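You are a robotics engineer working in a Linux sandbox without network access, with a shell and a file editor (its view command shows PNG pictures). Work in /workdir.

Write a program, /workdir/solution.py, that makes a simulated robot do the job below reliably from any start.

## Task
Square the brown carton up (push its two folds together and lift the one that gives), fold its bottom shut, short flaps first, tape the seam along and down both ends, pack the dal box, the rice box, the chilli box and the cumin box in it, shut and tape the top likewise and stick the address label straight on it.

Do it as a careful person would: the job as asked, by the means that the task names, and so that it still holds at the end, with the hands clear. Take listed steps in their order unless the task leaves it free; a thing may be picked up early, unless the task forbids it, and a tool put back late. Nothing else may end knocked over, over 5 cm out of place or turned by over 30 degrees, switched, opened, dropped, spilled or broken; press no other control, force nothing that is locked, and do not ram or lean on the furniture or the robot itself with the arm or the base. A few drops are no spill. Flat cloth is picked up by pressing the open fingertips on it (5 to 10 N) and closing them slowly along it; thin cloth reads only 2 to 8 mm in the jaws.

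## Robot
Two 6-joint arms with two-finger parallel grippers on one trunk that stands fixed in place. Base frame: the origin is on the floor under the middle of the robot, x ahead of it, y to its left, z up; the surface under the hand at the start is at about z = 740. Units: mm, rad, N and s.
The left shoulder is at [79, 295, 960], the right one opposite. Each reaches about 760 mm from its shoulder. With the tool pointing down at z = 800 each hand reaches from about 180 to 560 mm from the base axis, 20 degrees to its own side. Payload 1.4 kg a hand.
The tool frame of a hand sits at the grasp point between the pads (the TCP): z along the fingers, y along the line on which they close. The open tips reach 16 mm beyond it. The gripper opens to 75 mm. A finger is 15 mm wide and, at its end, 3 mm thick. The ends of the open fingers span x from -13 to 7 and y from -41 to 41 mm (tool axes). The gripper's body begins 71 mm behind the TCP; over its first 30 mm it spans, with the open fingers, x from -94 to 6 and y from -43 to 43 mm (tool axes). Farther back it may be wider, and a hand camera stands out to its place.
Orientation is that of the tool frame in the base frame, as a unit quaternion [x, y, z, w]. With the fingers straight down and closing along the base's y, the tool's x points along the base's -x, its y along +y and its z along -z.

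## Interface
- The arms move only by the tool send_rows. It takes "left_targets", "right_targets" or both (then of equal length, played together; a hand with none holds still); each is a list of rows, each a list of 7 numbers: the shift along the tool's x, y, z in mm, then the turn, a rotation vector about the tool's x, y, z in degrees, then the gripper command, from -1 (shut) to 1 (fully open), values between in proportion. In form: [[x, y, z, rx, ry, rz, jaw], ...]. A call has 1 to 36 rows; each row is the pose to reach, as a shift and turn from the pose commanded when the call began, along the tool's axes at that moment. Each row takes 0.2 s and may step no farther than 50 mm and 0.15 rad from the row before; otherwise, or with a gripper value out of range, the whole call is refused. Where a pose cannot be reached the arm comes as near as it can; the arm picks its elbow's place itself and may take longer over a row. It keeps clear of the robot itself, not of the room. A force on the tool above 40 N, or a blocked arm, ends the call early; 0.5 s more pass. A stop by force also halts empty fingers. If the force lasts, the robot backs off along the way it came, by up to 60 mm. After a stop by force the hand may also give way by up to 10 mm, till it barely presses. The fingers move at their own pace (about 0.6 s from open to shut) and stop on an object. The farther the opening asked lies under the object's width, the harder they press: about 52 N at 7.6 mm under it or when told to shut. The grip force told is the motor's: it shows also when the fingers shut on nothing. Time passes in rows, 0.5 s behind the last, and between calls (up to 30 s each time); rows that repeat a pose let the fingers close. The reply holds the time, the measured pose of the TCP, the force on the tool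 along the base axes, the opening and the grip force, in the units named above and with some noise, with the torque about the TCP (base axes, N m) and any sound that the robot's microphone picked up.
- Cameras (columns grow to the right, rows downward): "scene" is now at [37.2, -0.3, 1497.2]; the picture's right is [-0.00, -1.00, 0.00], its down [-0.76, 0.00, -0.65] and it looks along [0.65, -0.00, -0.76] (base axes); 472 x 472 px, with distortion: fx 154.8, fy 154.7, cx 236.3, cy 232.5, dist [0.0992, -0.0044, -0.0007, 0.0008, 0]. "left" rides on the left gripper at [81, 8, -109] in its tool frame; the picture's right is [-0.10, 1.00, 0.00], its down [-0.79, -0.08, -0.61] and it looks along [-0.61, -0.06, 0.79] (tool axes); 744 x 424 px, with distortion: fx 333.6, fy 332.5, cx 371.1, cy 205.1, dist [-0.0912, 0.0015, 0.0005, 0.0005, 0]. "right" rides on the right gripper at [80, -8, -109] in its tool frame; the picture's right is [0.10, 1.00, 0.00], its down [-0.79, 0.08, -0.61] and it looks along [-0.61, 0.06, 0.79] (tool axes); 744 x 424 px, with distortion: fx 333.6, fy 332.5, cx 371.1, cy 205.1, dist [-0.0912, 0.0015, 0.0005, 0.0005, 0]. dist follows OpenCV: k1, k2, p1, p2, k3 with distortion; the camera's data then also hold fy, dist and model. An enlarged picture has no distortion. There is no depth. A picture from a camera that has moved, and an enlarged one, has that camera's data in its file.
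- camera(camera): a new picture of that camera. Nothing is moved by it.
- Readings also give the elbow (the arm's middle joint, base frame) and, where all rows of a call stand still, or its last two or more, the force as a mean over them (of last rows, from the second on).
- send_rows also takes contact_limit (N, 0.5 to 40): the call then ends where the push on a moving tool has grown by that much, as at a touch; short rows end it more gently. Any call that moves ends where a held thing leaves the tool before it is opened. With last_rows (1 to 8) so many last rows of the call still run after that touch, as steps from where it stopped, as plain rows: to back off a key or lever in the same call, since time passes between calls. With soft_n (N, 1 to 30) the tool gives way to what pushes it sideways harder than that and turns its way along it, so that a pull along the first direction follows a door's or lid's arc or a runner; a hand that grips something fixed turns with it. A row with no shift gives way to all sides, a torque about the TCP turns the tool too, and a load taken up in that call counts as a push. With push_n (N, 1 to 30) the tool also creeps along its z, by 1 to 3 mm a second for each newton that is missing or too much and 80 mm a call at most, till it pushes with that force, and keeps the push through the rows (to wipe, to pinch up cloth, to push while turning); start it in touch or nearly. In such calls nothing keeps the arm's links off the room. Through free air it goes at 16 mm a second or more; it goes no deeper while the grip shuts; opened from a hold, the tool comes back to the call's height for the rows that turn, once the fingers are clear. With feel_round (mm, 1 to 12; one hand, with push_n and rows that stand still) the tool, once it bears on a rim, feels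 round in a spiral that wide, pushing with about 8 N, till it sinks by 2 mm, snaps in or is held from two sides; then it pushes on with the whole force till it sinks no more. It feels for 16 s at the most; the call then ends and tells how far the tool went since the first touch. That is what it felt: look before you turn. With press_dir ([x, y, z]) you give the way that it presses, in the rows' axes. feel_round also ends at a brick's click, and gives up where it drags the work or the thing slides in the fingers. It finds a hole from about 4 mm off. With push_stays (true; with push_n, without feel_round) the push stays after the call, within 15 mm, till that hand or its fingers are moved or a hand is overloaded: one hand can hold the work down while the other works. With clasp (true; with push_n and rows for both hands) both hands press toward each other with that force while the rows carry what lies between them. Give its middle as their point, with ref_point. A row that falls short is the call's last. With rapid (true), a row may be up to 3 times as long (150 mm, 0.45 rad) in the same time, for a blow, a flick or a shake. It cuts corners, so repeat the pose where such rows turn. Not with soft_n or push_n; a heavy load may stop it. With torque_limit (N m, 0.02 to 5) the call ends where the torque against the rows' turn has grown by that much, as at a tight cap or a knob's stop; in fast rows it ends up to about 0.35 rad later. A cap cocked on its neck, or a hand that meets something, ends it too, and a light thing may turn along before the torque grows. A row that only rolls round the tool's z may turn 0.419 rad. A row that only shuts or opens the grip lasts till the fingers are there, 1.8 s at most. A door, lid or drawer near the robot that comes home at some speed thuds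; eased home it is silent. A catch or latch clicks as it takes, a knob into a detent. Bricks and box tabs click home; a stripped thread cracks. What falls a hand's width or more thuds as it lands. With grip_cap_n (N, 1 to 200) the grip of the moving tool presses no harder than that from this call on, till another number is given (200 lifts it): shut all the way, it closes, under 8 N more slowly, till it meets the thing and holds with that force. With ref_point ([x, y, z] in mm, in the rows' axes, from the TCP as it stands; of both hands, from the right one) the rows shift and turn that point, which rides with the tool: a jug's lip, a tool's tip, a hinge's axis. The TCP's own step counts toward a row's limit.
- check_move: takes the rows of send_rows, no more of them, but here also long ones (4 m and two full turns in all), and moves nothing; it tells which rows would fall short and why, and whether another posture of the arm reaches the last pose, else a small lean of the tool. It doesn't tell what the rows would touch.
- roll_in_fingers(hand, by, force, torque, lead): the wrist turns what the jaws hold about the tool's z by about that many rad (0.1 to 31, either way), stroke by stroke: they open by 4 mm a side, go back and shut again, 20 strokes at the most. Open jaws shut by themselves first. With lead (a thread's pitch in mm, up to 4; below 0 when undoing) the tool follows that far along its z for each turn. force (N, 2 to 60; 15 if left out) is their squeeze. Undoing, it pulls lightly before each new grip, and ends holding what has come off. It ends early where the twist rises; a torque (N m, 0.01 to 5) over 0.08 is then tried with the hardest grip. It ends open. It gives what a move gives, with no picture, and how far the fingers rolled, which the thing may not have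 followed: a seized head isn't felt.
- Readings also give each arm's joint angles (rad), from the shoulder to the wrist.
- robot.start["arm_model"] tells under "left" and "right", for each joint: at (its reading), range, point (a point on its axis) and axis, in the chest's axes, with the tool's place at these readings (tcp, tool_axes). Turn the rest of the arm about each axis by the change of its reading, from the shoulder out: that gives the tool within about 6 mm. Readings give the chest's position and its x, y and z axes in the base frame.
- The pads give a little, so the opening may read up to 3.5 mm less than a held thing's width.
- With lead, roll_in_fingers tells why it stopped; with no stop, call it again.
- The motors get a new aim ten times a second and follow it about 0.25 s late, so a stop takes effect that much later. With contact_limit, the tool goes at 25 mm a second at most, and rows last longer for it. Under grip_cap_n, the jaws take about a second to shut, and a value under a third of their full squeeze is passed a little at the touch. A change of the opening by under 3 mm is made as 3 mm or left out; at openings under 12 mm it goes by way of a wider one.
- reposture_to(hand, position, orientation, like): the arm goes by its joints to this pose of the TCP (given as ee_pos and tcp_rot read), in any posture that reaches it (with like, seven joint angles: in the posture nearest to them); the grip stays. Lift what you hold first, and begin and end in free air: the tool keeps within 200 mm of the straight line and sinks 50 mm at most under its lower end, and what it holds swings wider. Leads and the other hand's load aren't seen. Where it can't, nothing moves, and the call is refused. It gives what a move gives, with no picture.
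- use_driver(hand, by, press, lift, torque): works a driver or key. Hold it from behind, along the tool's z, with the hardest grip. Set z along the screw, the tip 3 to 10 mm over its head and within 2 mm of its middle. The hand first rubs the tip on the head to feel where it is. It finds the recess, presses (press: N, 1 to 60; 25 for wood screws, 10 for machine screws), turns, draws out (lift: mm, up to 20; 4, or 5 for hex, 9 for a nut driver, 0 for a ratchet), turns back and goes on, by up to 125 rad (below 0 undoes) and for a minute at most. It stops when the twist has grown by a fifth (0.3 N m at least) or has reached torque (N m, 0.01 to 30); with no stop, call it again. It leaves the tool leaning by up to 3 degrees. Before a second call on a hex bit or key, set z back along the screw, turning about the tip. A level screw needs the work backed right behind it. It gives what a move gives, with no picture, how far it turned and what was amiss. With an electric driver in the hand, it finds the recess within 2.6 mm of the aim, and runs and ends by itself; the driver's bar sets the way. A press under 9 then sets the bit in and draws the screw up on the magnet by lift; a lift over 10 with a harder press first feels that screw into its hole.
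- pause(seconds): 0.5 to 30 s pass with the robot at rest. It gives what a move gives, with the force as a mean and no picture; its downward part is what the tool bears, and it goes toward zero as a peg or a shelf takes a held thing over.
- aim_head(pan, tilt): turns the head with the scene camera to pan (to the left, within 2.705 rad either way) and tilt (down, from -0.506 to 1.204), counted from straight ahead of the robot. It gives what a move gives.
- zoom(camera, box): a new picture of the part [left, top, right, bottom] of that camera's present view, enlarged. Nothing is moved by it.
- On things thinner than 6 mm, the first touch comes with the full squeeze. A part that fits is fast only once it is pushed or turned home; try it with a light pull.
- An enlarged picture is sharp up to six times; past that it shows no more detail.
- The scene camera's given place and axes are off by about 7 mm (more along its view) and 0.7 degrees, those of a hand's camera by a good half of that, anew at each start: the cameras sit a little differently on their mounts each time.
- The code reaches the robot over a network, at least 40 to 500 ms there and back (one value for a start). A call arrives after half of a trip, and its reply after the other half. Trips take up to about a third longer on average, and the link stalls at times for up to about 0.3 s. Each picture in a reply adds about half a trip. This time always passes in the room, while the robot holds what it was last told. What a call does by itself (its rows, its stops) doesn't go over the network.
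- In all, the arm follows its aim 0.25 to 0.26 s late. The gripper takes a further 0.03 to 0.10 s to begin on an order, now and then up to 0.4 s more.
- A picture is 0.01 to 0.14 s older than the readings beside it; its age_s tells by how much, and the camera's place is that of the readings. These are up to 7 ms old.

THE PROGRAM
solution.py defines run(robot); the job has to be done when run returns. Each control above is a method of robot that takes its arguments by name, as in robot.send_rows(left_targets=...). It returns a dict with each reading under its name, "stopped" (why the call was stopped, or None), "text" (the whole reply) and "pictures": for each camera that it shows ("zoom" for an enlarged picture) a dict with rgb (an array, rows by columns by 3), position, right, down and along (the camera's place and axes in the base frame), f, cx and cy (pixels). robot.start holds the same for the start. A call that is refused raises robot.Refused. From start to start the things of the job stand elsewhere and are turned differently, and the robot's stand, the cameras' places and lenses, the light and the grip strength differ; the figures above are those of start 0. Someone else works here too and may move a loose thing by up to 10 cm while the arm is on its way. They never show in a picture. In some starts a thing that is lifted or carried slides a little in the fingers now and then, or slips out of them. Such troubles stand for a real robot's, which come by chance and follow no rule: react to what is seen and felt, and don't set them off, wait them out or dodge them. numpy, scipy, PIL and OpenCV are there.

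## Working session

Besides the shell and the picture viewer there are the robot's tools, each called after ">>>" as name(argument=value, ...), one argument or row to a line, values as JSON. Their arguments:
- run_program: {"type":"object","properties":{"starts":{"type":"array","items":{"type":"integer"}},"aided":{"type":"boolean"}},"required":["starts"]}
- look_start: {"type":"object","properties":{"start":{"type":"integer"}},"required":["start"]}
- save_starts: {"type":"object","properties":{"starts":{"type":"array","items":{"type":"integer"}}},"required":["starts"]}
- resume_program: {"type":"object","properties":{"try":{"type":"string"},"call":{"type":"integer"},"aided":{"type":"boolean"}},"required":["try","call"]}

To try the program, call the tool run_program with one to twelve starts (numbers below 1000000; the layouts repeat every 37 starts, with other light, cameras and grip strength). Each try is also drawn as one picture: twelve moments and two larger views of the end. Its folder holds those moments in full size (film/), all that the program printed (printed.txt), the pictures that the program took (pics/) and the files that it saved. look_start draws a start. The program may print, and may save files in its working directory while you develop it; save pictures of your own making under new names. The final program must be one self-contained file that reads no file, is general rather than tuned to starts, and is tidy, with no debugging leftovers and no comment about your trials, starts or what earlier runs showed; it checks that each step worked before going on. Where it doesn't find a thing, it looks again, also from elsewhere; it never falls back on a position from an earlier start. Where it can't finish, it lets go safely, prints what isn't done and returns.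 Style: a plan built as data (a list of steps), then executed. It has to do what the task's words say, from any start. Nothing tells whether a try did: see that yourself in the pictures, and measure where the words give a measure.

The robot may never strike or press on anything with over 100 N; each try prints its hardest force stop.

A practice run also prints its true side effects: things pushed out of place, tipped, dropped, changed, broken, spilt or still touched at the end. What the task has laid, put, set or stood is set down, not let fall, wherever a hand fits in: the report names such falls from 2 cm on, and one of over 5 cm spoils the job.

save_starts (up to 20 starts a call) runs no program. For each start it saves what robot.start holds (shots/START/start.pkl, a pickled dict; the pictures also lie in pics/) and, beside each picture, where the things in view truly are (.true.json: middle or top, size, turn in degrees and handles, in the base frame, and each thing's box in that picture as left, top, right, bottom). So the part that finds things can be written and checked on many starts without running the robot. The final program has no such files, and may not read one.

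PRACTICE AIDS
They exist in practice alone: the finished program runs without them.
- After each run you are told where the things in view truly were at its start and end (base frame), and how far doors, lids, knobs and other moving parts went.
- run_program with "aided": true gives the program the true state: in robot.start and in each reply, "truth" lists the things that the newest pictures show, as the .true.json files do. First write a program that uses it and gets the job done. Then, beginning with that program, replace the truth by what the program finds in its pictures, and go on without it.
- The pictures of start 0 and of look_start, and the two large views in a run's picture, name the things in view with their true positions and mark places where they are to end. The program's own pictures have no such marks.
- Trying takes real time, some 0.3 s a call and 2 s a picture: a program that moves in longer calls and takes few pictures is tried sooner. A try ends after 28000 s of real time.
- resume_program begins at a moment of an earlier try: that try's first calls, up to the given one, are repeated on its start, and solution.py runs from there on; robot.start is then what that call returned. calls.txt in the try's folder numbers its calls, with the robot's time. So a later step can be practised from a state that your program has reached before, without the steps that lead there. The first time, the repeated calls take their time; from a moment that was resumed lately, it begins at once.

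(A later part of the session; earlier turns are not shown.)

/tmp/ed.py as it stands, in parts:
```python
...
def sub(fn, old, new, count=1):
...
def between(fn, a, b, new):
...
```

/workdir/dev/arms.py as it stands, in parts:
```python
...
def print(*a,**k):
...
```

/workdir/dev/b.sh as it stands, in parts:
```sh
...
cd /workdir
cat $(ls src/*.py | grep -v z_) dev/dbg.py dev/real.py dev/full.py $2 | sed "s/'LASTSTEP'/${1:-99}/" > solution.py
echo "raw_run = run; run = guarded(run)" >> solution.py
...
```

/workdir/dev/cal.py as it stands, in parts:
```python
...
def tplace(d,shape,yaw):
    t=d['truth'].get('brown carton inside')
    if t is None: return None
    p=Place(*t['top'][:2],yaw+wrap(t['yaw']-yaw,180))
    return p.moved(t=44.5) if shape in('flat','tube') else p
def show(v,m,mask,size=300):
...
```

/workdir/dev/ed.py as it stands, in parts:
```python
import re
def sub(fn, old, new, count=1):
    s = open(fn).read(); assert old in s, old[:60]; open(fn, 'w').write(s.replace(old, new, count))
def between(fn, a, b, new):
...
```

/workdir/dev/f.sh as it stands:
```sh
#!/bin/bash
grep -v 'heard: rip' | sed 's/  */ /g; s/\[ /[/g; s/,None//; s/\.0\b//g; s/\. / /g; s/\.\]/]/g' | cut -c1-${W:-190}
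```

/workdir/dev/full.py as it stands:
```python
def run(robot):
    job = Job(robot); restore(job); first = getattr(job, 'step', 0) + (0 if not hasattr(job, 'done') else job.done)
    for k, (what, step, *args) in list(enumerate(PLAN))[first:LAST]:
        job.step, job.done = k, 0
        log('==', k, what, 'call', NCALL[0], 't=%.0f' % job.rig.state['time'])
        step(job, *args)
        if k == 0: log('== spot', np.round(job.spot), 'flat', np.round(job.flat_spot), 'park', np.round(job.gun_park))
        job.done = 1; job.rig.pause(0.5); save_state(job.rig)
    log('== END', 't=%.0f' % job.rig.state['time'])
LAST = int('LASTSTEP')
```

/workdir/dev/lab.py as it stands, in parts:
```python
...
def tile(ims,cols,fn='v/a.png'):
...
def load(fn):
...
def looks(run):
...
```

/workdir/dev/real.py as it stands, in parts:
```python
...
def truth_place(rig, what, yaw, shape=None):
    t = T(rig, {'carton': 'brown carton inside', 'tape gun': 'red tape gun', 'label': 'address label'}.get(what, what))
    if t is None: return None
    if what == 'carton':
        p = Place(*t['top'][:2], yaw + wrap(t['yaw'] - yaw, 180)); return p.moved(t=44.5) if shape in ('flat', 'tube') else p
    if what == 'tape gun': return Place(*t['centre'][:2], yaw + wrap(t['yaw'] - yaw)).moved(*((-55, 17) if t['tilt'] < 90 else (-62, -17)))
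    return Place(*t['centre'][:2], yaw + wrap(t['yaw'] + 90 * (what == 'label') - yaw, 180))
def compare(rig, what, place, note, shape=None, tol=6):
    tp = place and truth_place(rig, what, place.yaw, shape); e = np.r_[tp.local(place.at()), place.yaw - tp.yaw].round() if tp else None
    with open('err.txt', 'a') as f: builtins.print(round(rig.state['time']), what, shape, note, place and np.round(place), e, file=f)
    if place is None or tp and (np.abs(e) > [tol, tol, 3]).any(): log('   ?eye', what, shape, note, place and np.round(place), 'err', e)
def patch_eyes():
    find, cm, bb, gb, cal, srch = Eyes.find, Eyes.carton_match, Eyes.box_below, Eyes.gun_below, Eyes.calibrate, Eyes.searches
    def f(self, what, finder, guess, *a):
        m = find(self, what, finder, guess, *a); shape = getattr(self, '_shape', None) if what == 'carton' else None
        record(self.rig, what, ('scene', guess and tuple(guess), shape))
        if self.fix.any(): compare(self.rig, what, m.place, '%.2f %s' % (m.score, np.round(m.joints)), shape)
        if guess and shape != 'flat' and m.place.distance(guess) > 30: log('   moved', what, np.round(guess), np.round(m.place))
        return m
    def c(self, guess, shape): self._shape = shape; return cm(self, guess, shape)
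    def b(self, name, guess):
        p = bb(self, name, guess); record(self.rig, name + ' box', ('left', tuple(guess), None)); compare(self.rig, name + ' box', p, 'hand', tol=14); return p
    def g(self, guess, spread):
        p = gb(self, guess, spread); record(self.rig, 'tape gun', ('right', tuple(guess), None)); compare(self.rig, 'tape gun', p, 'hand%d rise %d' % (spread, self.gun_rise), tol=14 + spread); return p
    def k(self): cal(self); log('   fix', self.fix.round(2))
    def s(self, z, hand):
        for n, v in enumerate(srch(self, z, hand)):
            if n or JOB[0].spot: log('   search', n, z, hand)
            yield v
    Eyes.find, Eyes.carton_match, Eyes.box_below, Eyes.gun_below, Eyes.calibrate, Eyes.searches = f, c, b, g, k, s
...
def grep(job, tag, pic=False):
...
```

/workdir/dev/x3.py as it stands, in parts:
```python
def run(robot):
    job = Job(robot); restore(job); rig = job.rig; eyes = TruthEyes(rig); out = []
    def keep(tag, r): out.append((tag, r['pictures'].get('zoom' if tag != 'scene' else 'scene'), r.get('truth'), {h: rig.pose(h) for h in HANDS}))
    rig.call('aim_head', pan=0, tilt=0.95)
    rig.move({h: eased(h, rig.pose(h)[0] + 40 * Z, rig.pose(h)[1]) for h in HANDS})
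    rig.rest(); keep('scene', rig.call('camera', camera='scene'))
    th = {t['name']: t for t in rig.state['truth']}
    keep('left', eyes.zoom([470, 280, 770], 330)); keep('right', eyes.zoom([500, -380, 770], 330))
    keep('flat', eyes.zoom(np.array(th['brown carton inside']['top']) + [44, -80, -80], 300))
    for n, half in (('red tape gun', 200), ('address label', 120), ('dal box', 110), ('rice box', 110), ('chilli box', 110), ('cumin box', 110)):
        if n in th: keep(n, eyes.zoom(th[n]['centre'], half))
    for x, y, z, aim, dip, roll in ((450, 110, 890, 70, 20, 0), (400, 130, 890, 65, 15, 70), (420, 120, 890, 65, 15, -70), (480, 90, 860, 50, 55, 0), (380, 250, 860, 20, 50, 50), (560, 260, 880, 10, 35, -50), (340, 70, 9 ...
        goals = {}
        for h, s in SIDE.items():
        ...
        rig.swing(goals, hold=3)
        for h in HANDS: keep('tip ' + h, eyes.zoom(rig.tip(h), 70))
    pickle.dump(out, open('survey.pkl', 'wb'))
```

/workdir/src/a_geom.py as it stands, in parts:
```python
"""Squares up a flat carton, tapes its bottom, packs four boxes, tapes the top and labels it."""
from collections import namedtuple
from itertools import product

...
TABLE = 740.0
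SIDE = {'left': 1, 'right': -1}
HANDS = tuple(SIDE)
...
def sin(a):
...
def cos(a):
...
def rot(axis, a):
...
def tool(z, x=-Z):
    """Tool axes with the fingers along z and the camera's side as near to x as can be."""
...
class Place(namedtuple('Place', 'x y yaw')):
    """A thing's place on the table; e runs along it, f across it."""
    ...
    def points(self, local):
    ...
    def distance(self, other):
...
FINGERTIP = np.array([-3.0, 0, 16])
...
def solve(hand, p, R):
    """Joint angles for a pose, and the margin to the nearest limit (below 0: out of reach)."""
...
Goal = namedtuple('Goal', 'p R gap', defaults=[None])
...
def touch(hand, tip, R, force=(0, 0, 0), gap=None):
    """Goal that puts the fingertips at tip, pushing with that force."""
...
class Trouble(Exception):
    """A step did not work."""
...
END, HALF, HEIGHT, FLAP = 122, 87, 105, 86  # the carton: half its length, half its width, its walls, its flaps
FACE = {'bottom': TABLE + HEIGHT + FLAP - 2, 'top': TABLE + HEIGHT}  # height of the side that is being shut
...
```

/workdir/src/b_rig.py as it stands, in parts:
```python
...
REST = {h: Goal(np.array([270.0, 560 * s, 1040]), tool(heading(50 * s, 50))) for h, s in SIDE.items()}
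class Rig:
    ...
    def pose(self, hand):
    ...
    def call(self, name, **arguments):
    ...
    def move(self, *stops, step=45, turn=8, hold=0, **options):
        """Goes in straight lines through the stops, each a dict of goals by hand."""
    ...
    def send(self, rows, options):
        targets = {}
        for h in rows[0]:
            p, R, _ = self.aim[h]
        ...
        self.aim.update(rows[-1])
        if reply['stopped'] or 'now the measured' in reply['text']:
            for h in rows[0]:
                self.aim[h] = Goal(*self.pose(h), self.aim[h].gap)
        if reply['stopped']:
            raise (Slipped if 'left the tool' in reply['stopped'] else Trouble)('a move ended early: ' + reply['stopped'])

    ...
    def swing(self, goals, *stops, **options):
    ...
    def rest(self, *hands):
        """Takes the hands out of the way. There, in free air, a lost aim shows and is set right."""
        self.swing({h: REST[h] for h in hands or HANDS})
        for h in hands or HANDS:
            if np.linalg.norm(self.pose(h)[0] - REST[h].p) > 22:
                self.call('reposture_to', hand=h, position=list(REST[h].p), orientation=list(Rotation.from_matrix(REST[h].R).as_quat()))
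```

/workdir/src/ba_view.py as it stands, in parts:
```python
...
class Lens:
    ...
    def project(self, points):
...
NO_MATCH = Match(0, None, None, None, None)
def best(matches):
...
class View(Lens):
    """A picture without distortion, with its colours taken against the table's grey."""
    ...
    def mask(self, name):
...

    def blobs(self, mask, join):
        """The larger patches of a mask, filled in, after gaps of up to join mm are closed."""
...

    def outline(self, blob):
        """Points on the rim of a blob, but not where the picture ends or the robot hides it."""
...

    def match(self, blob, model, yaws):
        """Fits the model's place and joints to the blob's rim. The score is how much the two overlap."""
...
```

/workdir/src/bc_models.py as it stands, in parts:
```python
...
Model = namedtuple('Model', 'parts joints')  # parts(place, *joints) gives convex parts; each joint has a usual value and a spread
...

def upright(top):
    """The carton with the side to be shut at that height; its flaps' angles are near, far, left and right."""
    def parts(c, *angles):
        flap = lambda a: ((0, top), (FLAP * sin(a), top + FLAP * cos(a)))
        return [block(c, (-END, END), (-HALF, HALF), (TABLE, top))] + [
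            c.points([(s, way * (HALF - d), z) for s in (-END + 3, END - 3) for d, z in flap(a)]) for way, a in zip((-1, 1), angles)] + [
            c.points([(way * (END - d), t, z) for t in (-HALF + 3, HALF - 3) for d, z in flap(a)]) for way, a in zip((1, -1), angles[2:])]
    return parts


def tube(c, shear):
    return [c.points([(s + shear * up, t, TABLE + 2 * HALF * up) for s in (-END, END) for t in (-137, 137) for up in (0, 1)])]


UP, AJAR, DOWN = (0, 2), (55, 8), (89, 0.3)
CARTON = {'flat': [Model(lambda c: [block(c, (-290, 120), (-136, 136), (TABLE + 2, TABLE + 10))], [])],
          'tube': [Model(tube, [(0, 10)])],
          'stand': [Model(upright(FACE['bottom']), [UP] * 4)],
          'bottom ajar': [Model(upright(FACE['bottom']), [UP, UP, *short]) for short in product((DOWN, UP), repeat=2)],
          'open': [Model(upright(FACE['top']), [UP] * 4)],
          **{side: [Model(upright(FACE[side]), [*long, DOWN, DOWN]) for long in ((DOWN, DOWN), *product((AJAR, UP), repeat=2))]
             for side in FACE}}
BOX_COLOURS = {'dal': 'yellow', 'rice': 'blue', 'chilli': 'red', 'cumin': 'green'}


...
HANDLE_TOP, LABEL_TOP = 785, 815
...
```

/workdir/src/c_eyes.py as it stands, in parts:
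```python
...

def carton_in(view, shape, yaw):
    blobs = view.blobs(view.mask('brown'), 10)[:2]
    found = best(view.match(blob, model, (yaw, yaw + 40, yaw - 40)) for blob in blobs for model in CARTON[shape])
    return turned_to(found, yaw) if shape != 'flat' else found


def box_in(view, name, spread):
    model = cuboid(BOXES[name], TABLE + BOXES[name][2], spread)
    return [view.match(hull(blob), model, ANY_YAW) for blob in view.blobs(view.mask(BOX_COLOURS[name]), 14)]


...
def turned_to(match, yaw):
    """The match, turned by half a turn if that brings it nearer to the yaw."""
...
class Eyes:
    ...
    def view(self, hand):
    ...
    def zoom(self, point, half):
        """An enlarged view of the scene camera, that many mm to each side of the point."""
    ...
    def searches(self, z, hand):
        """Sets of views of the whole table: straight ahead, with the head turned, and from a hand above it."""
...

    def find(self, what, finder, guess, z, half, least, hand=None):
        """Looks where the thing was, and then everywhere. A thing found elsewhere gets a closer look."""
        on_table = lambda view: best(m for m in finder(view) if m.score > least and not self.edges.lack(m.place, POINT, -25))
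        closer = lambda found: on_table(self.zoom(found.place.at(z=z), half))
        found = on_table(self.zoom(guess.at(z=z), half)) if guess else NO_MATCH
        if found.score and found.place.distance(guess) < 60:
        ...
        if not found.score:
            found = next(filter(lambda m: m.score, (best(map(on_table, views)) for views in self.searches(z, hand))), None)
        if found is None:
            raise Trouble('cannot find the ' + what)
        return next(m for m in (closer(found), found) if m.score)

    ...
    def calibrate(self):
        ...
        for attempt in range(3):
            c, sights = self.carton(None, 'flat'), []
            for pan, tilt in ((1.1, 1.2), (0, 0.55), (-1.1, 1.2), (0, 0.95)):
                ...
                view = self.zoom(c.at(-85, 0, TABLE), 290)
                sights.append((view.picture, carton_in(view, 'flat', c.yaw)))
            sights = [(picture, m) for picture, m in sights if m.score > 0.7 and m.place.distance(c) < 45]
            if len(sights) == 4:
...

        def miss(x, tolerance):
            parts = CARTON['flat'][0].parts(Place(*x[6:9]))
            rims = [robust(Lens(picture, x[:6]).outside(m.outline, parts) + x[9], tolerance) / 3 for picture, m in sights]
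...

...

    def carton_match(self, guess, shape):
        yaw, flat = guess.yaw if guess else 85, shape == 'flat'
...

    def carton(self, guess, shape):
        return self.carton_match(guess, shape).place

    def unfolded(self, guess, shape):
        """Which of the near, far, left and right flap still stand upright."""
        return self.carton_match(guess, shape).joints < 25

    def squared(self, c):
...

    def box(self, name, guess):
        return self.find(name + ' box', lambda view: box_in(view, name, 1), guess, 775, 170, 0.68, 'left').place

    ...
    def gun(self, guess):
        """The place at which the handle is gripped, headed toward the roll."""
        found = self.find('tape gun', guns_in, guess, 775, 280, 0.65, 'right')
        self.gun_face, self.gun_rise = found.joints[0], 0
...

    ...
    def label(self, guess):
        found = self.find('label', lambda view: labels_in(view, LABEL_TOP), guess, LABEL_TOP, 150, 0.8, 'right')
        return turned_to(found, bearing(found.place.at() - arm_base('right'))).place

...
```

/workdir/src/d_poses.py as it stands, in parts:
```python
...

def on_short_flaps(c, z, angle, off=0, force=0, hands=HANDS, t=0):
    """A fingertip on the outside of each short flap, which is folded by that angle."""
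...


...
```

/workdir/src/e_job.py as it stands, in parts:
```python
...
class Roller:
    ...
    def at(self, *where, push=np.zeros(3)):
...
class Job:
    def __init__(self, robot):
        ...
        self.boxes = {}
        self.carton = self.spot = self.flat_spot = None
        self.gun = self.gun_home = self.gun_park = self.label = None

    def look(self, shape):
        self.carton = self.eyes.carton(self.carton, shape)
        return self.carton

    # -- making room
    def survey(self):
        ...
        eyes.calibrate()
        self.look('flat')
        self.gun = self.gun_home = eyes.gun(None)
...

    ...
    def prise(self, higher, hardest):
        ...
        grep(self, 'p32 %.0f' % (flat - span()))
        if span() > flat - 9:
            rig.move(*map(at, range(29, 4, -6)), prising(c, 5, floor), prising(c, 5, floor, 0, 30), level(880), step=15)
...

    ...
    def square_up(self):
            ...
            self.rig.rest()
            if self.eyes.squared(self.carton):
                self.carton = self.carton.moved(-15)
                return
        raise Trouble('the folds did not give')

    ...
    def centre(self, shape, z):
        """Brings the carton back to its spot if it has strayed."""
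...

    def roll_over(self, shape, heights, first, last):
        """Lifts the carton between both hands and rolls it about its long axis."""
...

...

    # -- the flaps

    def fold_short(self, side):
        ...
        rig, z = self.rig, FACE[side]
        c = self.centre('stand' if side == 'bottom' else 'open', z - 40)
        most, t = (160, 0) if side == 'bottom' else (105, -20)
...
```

```bash
cd /workdir && for s in 1 5 6 9; do echo "-- $s"; grep -e 'stand' runs/078_start$s/err.txt | head -2 | W=150 dev/f.sh; done; cat > /tmp/l.py <<'E'
exec(open('dev/cal.py').read())
ims=[]
for s in (1,5,6,8,9):
    d=[d for d in looks('078_start%d'%s) if d['info'][2]=='stand'][0]
    v=View(d['pic'],d['fix'],d['grey']); m=carton_in(v,'stand',d['info'][1][2]); im=d['pic']['rgb'].copy()
    for part in m.model.parts(m.place,*m.joints): cv2.polylines(im,[cv2.convexHull(np.int32(v.project(part)))],True,(0,255,255),1)
    ims.append(cv2.resize(im,(300,300),interpolation=cv2.INTER_AREA))
tile(ims,5)
E
python3 /tmp/l.py
```

```text
-- 1
278 carton stand 0.91 [1 1 -2 -3] [438 36 84] [-3 0 -0]
296 carton stand 0.79 [-4 -4 0 1] [431 44 160] [-24 -46 49]
-- 5
269 carton stand 0.87 [-3 -7 5 -4] [435 34 78] [-14 -8 -15]
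288 carton stand 0.74 [0 -5 0 -2] [440 49 81] [-29 -1 -30]
-- 6
258 carton stand 0.95 [-2 0 1 0] [459 24 82] [-5 1 -2]
274 carton stand 0.77 [1 -3 -0 -1] [475 37 76] [-23 -10 -31]
-- 9
226 carton stand 0.91 [-2 -5 7 -4] [437 31 84] [-5 2 -8]
242 carton stand 0.82 [-12 -3 3 -10] [422 35 153] [-23 -32 48]
```

View /workdir/v/a.png

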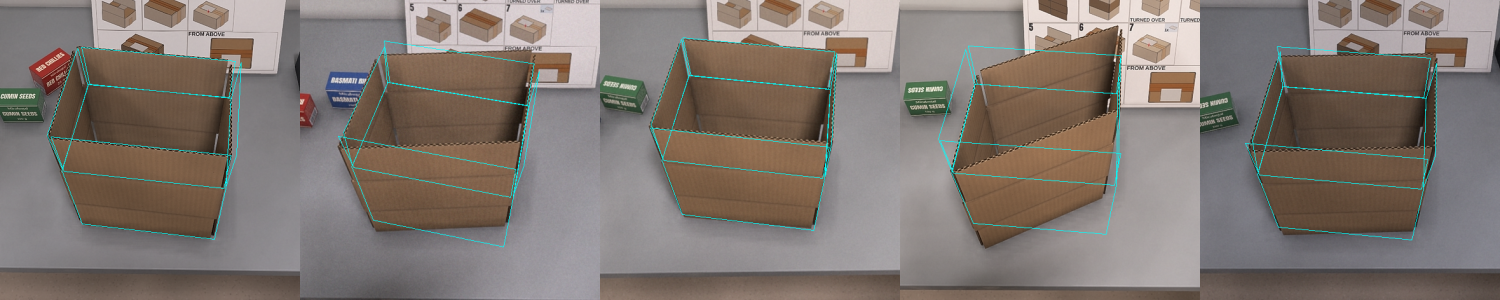

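```bash
cd /workdir && grep -n -e '##' -e '!!' runs/078_start4/dbg.txt | head -4 | cut -c1-420; cat > /tmp/l.py <<'E'
exec(open('dev/cal.py').read())
import pickle
prev=None
with open('runs/078_start4/state2.pkl','rb') as f:
    o=[]
    while True:
        try: t,k,aim,d,e=pickle.load(f)
        except EOFError: break
        if 'left' in aim and t<200: o.append('%d:%s'%(t,str((k[:3]-aim['left'][2][0]).round().astype(int)).replace('  ',' ')))
print(' '.join(o[::2]).replace('[ ','['))
E
python3 /tmp/l.py; grep -e '?eye' -e ^lag runs/078_start0/dbg.txt | head -6 | W=150 dev/f.sh; grep -e 'carton' runs/078_start0/err.txt | head -8 | W=150 dev/f.sh
```

```text
6:  ## 60 left hand out of reach, approached as far as the arm can: row 5 (row 5: the arm would meet the robot's body; short by 14.0 mm and 0.0 rad)
0:[0 -2 -1] 44:[0 0 -1] 57:[-1 -2 3] 63:[0 0 14] 71:[3 -1 11] 75:[2 -1 14] 79:[0 -2 13] 90:[1 -2 18] 95:[31 -2 9] 98:[0 0 13] 102:[-1 -2 16] 116:[-2 -1 19] 123:[-3 -2 16] 128:[0 -1 13] 132:[-1 0 14] 140:[1 -1 13] 147:[1 -2 13] 153:[1 -2 13] 157:[1 -2 13] 164:[1 -1 12] 169:[1 -1 12] 174:[1 -1 12] 184:[24 -18 45] 190:[-3 0 13]
 ?eye carton flat 0.83 [] [454 -36 90] err [3 -9 -7]
 ?eye carton flat 0.82 [] [454 -38 91] err [1 -10 -6]
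 ?eye carton flat 0.82 [] [454 20 91] err [2 -11 -6]
 ?eye carton flat 0.82 [] [454 21 91] err [-0 -13 -5]
 ?eye carton tube 0.73 [70] [480 -9 84] err [-132 16 11]
lag [-1 -1 -0] t=277 l tip[447 119 837] e[0 0 -2] F[0 0 0] g0 | r tip[445 -94 838] e[0 -2 -2] F[0 0 1] g0 i:([464,147,828],-107) lw:25.8
32 carton flat 0.83 [] [454 -36 90] [3 -9 -7]
173 carton flat 0.82 [] [454 -38 91] [1 -10 -6]
191 carton flat 0.82 [] [454 20 91] [2 -11 -6]
208 carton flat 0.82 [] [454 21 91] [-0 -13 -5]
268 carton tube 0.73 [70] [480 -9 84] [-132 16 11]
284 carton tube 0.77 [27] [441 40 -1] [-109 -35 -74]
306 carton tube 0.77 [36] [441 39 179] [110 -55 -74]
332 carton stand 0.77 [-0 17 -10 0] [338 34 62] [-169 -71 0]
```

```bash
cd /workdir && grep fix runs/078_start*/dbg.txt | cut -d/ -f2- | sed 's/dbg.txt//' | W=100 dev/f.sh | tr '\n' ' '; cat > /tmp/l.py <<'E'
exec(open('dev/cal.py').read())
ims=[]
L=[d for d in looks('078_start0') if d['name']=='carton']
for d in (L[1],L[4],L[5]):
    v=View(d['pic'],d['fix'],d['grey']); m=carton_in(v,d['info'][2],90); ims.append(show(v,m,v.blobs(v.mask('brown'),10)[0],330))
ims.append(cv2.resize(L[1]['pic']['rgb'],(330,330)))
tile(ims,4)
E
python3 /tmp/l.py
```

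```text
078_start0/: fix [-0.19 -0.74 0.5 -2.77 -2.23 -3.97] 078_start1/: fix [-0.81 -0.35 -0.61 -3.18 2.78 -1.24] 078_start3/: fix [-0.22 -0.39 0.33 -2.69 -0.14 -8.92] 078_start4/: fix [-0.74 -0.08 -0.08 -0.34 3.56 -3.6 ] 078_start5/: fix [-0.09 -0.25 -0.41 3.88 -2.7 7.53] 078_start6/: fix [-0.04 1.07 0.28 2.36 -2.22 13.69] 078_start8/: fix [-0.51 0.1 -0.4 0.46 -1.84 -7.61] 078_start9/: fix [0.25 0.36 -0.2 0.38 -2.18 14.43] 
```

View /workdir/v/a.png

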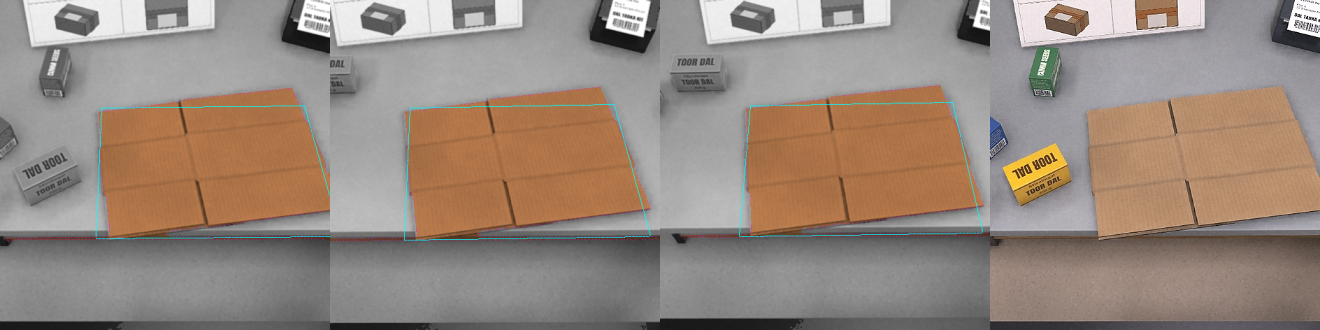

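```bash
cd /workdir && python3 - <<'E'
import os; os.chdir('/workdir')
exec(open('dev/ed.py').read())
f='src/b_rig.py'
sub(f,"""        if reply['stopped'] or 'now the measured' in reply['text']:
            for h in rows[0]:
                self.aim[h] = Goal(*self.pose(h), self.aim[h].gap)
""","""        for h in HANDS:
            fell_short = re.search(r'%s hand out of reach[^(]*\\b%d \\(' % (h, len(rows)), reply['text'])
            if reply['stopped'] or fell_short or h in rows[0] and 'now the measured' in reply['text']:
                self.aim[h] = Goal(*self.pose(h), self.aim[h].gap)
""")
sub(f,"""        self.swing({h: REST[h] for h in hands or HANDS})
        for h in hands or HANDS:
            if np.linalg.norm(self.pose(h)[0] - REST[h].p) > 22:
                self.call('reposture_to', hand=h, position=list(REST[h].p), orientation=list(Rotation.from_matrix(REST[h].R).as_quat()))
""","""        self.swing({h: REST[h] for h in hands or HANDS}, hold=1)
        for h in hands or HANDS:
            (p, R), wanted = self.pose(h), Rotation.from_matrix(REST[h].R)
            if np.linalg.norm(p - REST[h].p) > 6 or np.degrees((wanted.inv() * Rotation.from_matrix(R)).magnitude()) > 2.5:
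                self.call('reposture_to', hand=h, position=list(REST[h].p), orientation=list(wanted.as_quat()))
""")
sub('src/a_geom.py','from collections import namedtuple\n','import re\nfrom collections import namedtuple\n')
f='src/ba_view.py'
between(f,"    def blobs(","    def outline",'''    def blobs(self, mask, join, thin=0):
        """The larger patches of a mask, filled in, with gaps of up to join mm closed and without parts as thin as that."""
        def disc(mm):
            return cv2.getStructuringElement(cv2.MORPH_ELLIPSE, (1 + 2 * max(1, round(mm * self.f / 2.4 / (self.position[2] - TABLE))),) * 2)

        mask = cv2.morphologyEx(np.uint8(mask), cv2.MORPH_OPEN, disc(thin))
        labels, _ = ndimage.label(ndimage.binary_fill_holes(cv2.morphologyEx(mask, cv2.MORPH_CLOSE, disc(join))))
        areas = np.bincount(labels.ravel())[1:]
        return [labels == 1 + k for k in np.argsort(-areas)[:8] if areas[k] > 60]

''')
f='src/bc_models.py'
between(f,"def upright(","\nBOX_COLOURS",'''def upright(top):
    """The carton with the side to be shut at that height. Its joints are its near, far, left and right flap, and its shear."""
    def parts(c, near, far, left, right, shear):
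        flap = lambda a: ((0, top), (FLAP * sin(a), top + FLAP * cos(a)))
        local = [list(product((-END, END), (-HALF, HALF), (TABLE, top))),
                 *[[(s, way * (HALF - d), z) for s in (3 - END, END - 3) for d, z in flap(a)] for way, a in ((-1, near), (1, far))],
                 *[[(way * (END - d), t, z) for t in (3 - HALF, HALF - 3) for d, z in flap(a)] for way, a in ((1, left), (-1, right))]]
        return [c.points(np.array(part) @ [X, [sin(shear), cos(shear), 0], Z]) for part in local]
    return parts


def lying(c, angle):
    """The carton on its long wall, with its short walls raised by the angle."""
    layers = ((0, 0), (0, 8), (-172 * cos(angle), 3 + 172 * sin(angle)))
    return [c.points([(s + shift, t, TABLE + z) for s in (-121, 121) for t in (-137, 137) for shift, z in layers])]


UP, AJAR, DOWN, LOOSE, RIGID = (0, 2), (55, 8), (89, 0.3), (0, 10), (0, 0.3)
CARTON = {'lying': [Model(lying, [angle]) for angle in ((2, 0.3), (40, 20), (90, 10))],
          'stand': [Model(upright(FACE['bottom']), [UP, UP, UP, UP, (shear, 10)]) for shear in (0, -20, 20)],
          'bottom ajar': [Model(upright(FACE['bottom']), [UP, UP, *short, LOOSE]) for short in product((DOWN, UP), repeat=2)],
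          'open': [Model(upright(FACE['top']), [UP, UP, UP, UP, RIGID])],
          **{side: [Model(upright(FACE[side]), [*long, DOWN, DOWN, RIGID]) for long in ((DOWN, DOWN), *product((AJAR, UP), repeat=2))]
             for side in FACE}}''')
f='src/c_eyes.py'
between(f,"def carton_in","\n\n\ndef box_in","""def carton_in(view, shape, yaw):
    blobs = view.blobs(view.mask('brown'), 10, 10)[:2]
    found = best(view.match(blob, model, (yaw, yaw + 30, yaw - 30)) for blob in blobs for model in CARTON[shape])
    return found if shape == 'lying' else turned_to(found, yaw)""")
sub(f,"closer = lambda found: on_table(self.zoom(found.place.at(z=z), half))\n        found = on_table(self.zoom(guess.at(z=z), half)) if guess else NO_MATCH",
      "closer = lambda place: on_table(self.zoom(place.at(*middle), half))\n        found = closer(guess) if guess else NO_MATCH")
sub(f,"def find(self, what, finder, guess, z, half, least, hand=None):","def find(self, what, finder, guess, middle, half, least, hand=None):")
sub(f,"self.searches(z, hand))), None)","self.searches(middle[2], hand))), None)")
sub(f,"(closer(found), found)","(closer(found.place), found)")
sub(f,"guess, 775, 170, 0.68","guess, (0, 0, 775), 170, 0.68"); sub(f,"guess, 775, 280","guess, (40, 0, 775), 280"); sub(f,"guess, LABEL_TOP, 150","guess, (0, 0, LABEL_TOP), 150")
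sub(f,"self.carton(None, 'flat'), []","self.carton(None, 'lying').place, []"); sub(f,"carton_in(view, 'flat', c.yaw)))","carton_in(view, 'lying', c.yaw)))")
sub(f,"m.score > 0.7 and m.place.distance(c) < 45","m.score > 0.85 and m.place.distance(c) < 45")
sub(f,"CARTON['flat'][0].parts(Place(*x[6:9]))","lying(Place(*x[6:9]), 2)")
between(f,"    def carton_match(","    def box(self","""    def carton(self, guess, shape):
        yaw = guess.yaw if guess else 85
        middle, half = ((-65, 0, 780), 320) if shape == 'lying' else ((0, 0, 860), 260)
        return self.find('carton', lambda view: [carton_in(view, shape, yaw)], guess, middle, half, 0.8)

""")
f='src/d_poses.py'
sub(f,"def on_short_flaps",'''def cradling(c, z, roll, force=0, out=0, weight=0.5):
    """Both open hands on the end walls, which keeps the loose carton square. They turn with it about its long axis."""
    goals = {}
    for h, s in SIDE.items():
        tip = c.at(s * (END + out), 0, z)
        axes = lambda slant, a: rot(c.e, a) @ tool(slant * c.f - s * c.e, c.f)
        room = lambda slant: min(solve(h, tip - axes(slant, a) @ FINGERTIP, axes(slant, a))[1] for a in (0, 45, 90))
        slant = max(np.arange(0.2, 0.7, 0.02), key=lambda slant: min(room(slant), 7))
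        goals[h] = touch(h, tip, axes(slant, roll), -s * force * c.e + weight * Z * (force > 0), 64)
    return goals


def on_short_flaps''')
f='src/e_job.py'
sub(f,"""        self.carton = self.eyes.carton(self.carton, shape)
        return self.carton
""","""        found = self.eyes.carton(self.carton, shape)
        self.carton, self.joints = found.place, found.joints
        return self.carton
""")
sub(f,"self.carton = self.spot = self.flat_spot = None","self.carton = self.joints = self.spot = self.flat_spot = None")
s=open(f).read().replace("self.look('flat')","self.look('lying')"); open(f,'w').write(s)
sub(f,"        if span() > flat - 9:","        if span() > flat - 9 and self.joints[0] < 12:")
between(f,"            if self.eyes.squared(","        raise Trouble('the folds","""            self.look('lying')
            grep(self, 'raised %.0f' % self.joints[0])
            if self.joints[0] > 68:
                return
""")
between(f,"    def roll_over(","    # -- the flaps",'''    def roll_over(self, hold, force, heights, first, last):
        """Takes the carton between both hands, rolls it about its long axis and sets it down on its spot."""
        rig, c, spot = self.rig, self.carton, self.spot
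        low, high, end = heights
        rig.swing(hold(c, low + 70, first, out=60))
        rig.move(hold(c, low, first, out=25))
        rig.move(hold(c, low, first), hold(c, low, first, force), step=8, hold=1)
        grep(self, 'clasped')
        rig.move(hold(spot, high, first, force), step=10, hold=1)
        rig.move(*[hold(spot, high, a, force) for a in range(first, last + 1, 5)], hold=1)
        grep(self, 'rolled')
        rig.move(hold(spot, end - 5, last, force, weight=0), step=8, hold=1)
        grep(self, 'down')
        rig.move(hold(spot, end, last), hold(spot, end, last, out=25), step=8)
        rig.move(hold(spot, end + 90, min(last, 160), out=70))
        self.carton = spot
        rig.rest()

    def stand_up(self):
        self.centre('lying', 829)
        self.roll_over(cradling, 8, (829, 920, 877), 0, 90)
        for attempt in range(3):
            c = self.look('stand')
            grep(self, 'shear %.0f' % self.joints[4])
            if abs(self.joints[4]) < 11 and c.distance(self.spot) < 25 and abs(c.yaw - self.spot.yaw) < 9:
                return
            self.roll_over(cradling, 8, (877, 890, 877), 90, 90)

    def flip(self):
        self.centre('bottom', 855)
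        self.roll_over(clasping, 10, (855, 908, 814), 8, 188)

''')
sub(f,"c = self.centre('stand' if side == 'bottom' else 'open', z - 40)","c = self.look('stand') if side == 'bottom' else self.centre('open', z - 40)")
f='dev/real.py'
sub(f,"Eyes.find, Eyes.carton_match, Eyes.box_below","Eyes.find, Eyes.carton, Eyes.box_below"); sub(f,"Eyes.find, Eyes.carton_match, Eyes.box_below","Eyes.find, Eyes.carton, Eyes.box_below")
sub(f,"shape in ('flat', 'tube')","shape == 'lying'"); sub(f,"shape != 'flat' and ",""); sub(f,"def compare(rig, what, place, note, shape=None, tol=6):\n","def compare(rig, what, place, note, shape=None, tol=7):\n    tol += 8 * what.endswith('box')\n")
sub('dev/cal.py',"shape in('flat','tube')","shape in('flat','tube','lying')")
E
grep -h 'out of reach' runs/07*/dbg.txt | cut -c1-150 | sed 's/^ *## [0-9]* //' | sort | uniq | shuf -n 3 --random-source=solution.py
cat > /tmp/l.py <<'E'
exec(open('dev/cal.py').read())
for sp in (Place(448,41,93),Place(429,26,91),Place(450,-20,84),Place(400,60,97),Place(480,60,97)):
    print(sp,[(round(float(solve(h,*g[:2])[1])),round(float(np.degrees(np.arccos(abs(g.R[:,2]@sp.e)))))) for z,r,o in ((899,0,60),(829,0,0),(920,45,0),(877,90,0),(967,90,70)) for h,g in cradling(sp,z,r,out=o).items()])
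from collections import defaultdict
E=defaultdict(list)
for s in (0,1,3,4,5,6,8,9):
    n=defaultdict(int)
    for d in looks('078_start%d'%s):
        sh={'flat':'lying','tube':'lying'}.get(d['info'][2],d['info'][2])
        if d['name']!='carton' or not d['fix'].any() or sh not in('lying','stand'): continue
        n[d['info'][2]]+=1
        if n[d['info'][2]]>1: continue
        tp=tplace(d,sh,90); m=carton_in(View(d['pic'],d['fix'],d['grey']),sh,90)
        if tp: E[s].append('%s %.2f %s %d'%(sh[0],m.score,np.r_[tp.local(m.place.at()),m.place.yaw-tp.yaw].round().astype(int),m.joints[-1]))
for s in E: print(s,' | '.join(E[s]))
E
python3 /tmp/l.py
```

```text
right hand out of reach, approached as far as the arm can: row 1 (row 1: joint 6 at its end (1 is at the shoulder); short by 14.0 mm and 0.03
left hand out of reach, approached as far as the arm can: row 18 (row 18: the arm would meet the robot's body; short by 18.0 mm and 0.07 rad)
right hand out of reach, approached as far as the arm can: row 17 (row 17: the arm would meet the robot's body; short by 12.0 mm and 0.052 ra
Place(x=448, y=41, yaw=93) [(1, 19), (2, 11), (1, 11), (2, 12), (8, 11), (13, 11), (10, 11), (10, 11), (2, 27), (8, 19)]
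Place(x=429, y=26, yaw=91) [(2, 18), (2, 11), (1, 11), (2, 12), (8, 11), (13, 11), (9, 11), (10, 11), (3, 26), (8, 17)]
Place(x=450, y=-20, yaw=84) [(1, 19), (1, 11), (2, 11), (2, 12), (8, 11), (13, 11), (9, 11), (10, 11), (2, 34), (9, 17)]
Place(x=400, y=60, yaw=97) [(1, 20), (1, 11), (1, 11), (2, 12), (7, 11), (12, 11), (10, 11), (10, 11), (5, 27), (7, 18)]
Place(x=480, y=60, yaw=97) [(2, 17), (4, 15), (1, 11), (1, 11), (9, 11), (11, 11), (9, 11), (9, 11), (4, 26), (1, 34)]
0 l 0.98 [-2  6  1] 0 | l 0.97 [3 7 0] 29 | s 0.73 [-170  -31   18] -19
1 l 0.97 [2 5 0] 0 | l 0.95 [6 4 0] 78 | s 0.92 [-4  1  0] -3
3 l 0.97 [0 6 1] 0 | l 0.97 [3 6 0] 81 | s 0.98 [-7  4  0] -5
4 l 0.97 [1 4 1] 0
5 l 0.97 [-168    9    0] 181 | l 0.93 [2 7 1] 81 | s 0.94 [-23   2   0] -17
6 l 0.97 [-4  5  1] 0 | l 0.95 [-2  4  0] 81 | s 0.92 [-8  3  0] -4
8 l 0.97 [0 8 1] 0 | l 0.98 [1 6 0] 81 | s 0.98 [-46  -8   1] -29
9 l 0.97 [-1  8  0] 1 | l 0.92 [0 8 0] 78 | s 0.93 [-13   4   0] -8
```

```bash
cd /workdir && ls && wc -l src/*.py dev/*.py && cat dev/b.sh
```

```text
dev
pics
runs
shots
solution.py
src
src_bak1
src_bak2
start0
tools_list.py
v
   163 src/a_geom.py
    92 src/b_rig.py
   133 src/ba_view.py
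    57 src/bb_table.py
    51 src/bc_models.py
   174 src/c_eyes.py
   184 src/d_poses.py
   566 src/e_job.py
   249 dev/arms.py
     8 dev/boxpath.py
    21 dev/cal.py
    11 dev/ceil.py
    15 dev/clear.py
    78 dev/dbg.py
    31 dev/dry.py
    68 dev/dry2.py
    21 dev/e1.py
    28 dev/e10.py
    14 dev/e11.py
    13 dev/e12.py
     8 dev/e13.py
    15 dev/e14.py
     9 dev/e15.py
    14 dev/e16.py
     8 dev/e17.py
     9 dev/e18.py
     9 dev/e19.py
    22 dev/e2.py
    14 dev/e20.py
    18 dev/e21.py
     6 dev/e22.py
    11 dev/e23.py
    15 dev/e3.py
    20 dev/e4.py
    21 dev/e5.py
    18 dev/e6.py
    31 dev/e7.py
    17 dev/e8.py
    13 dev/e9.py
     5 dev/ed.py
    13 dev/fitk.py
    10 dev/full.py
    40 dev/kin.py
    31 dev/lab.py
    26 dev/lib0.py
    11 dev/mont.py
    53 dev/real.py
    31 dev/s1.py
    18 dev/s2.py
     8 dev/s3.py
     8 dev/st.py
    24 dev/sum.py
    10 dev/sv.py
    19 dev/t1.py
    22 dev/t2.py
    20 dev/t3.py
    93 dev/truth.py
    27 dev/vw.py
    10 dev/x1.py
    12 dev/x2.py
    18 dev/x3.py
    20 dev/x4.py
  2784 total
#!/bin/bash
# b.sh [last step] [extra.py]
cd /workdir
cat $(ls src/*.py | grep -v z_) dev/dbg.py dev/real.py dev/full.py $2 | sed "s/'LASTSTEP'/${1:-99}/" > solution.py
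echo "raw_run = run; run = guarded(run)" >> solution.py
python3 -m pyflakes solution.py 2>/dev/null | grep -v redefinition | head
```

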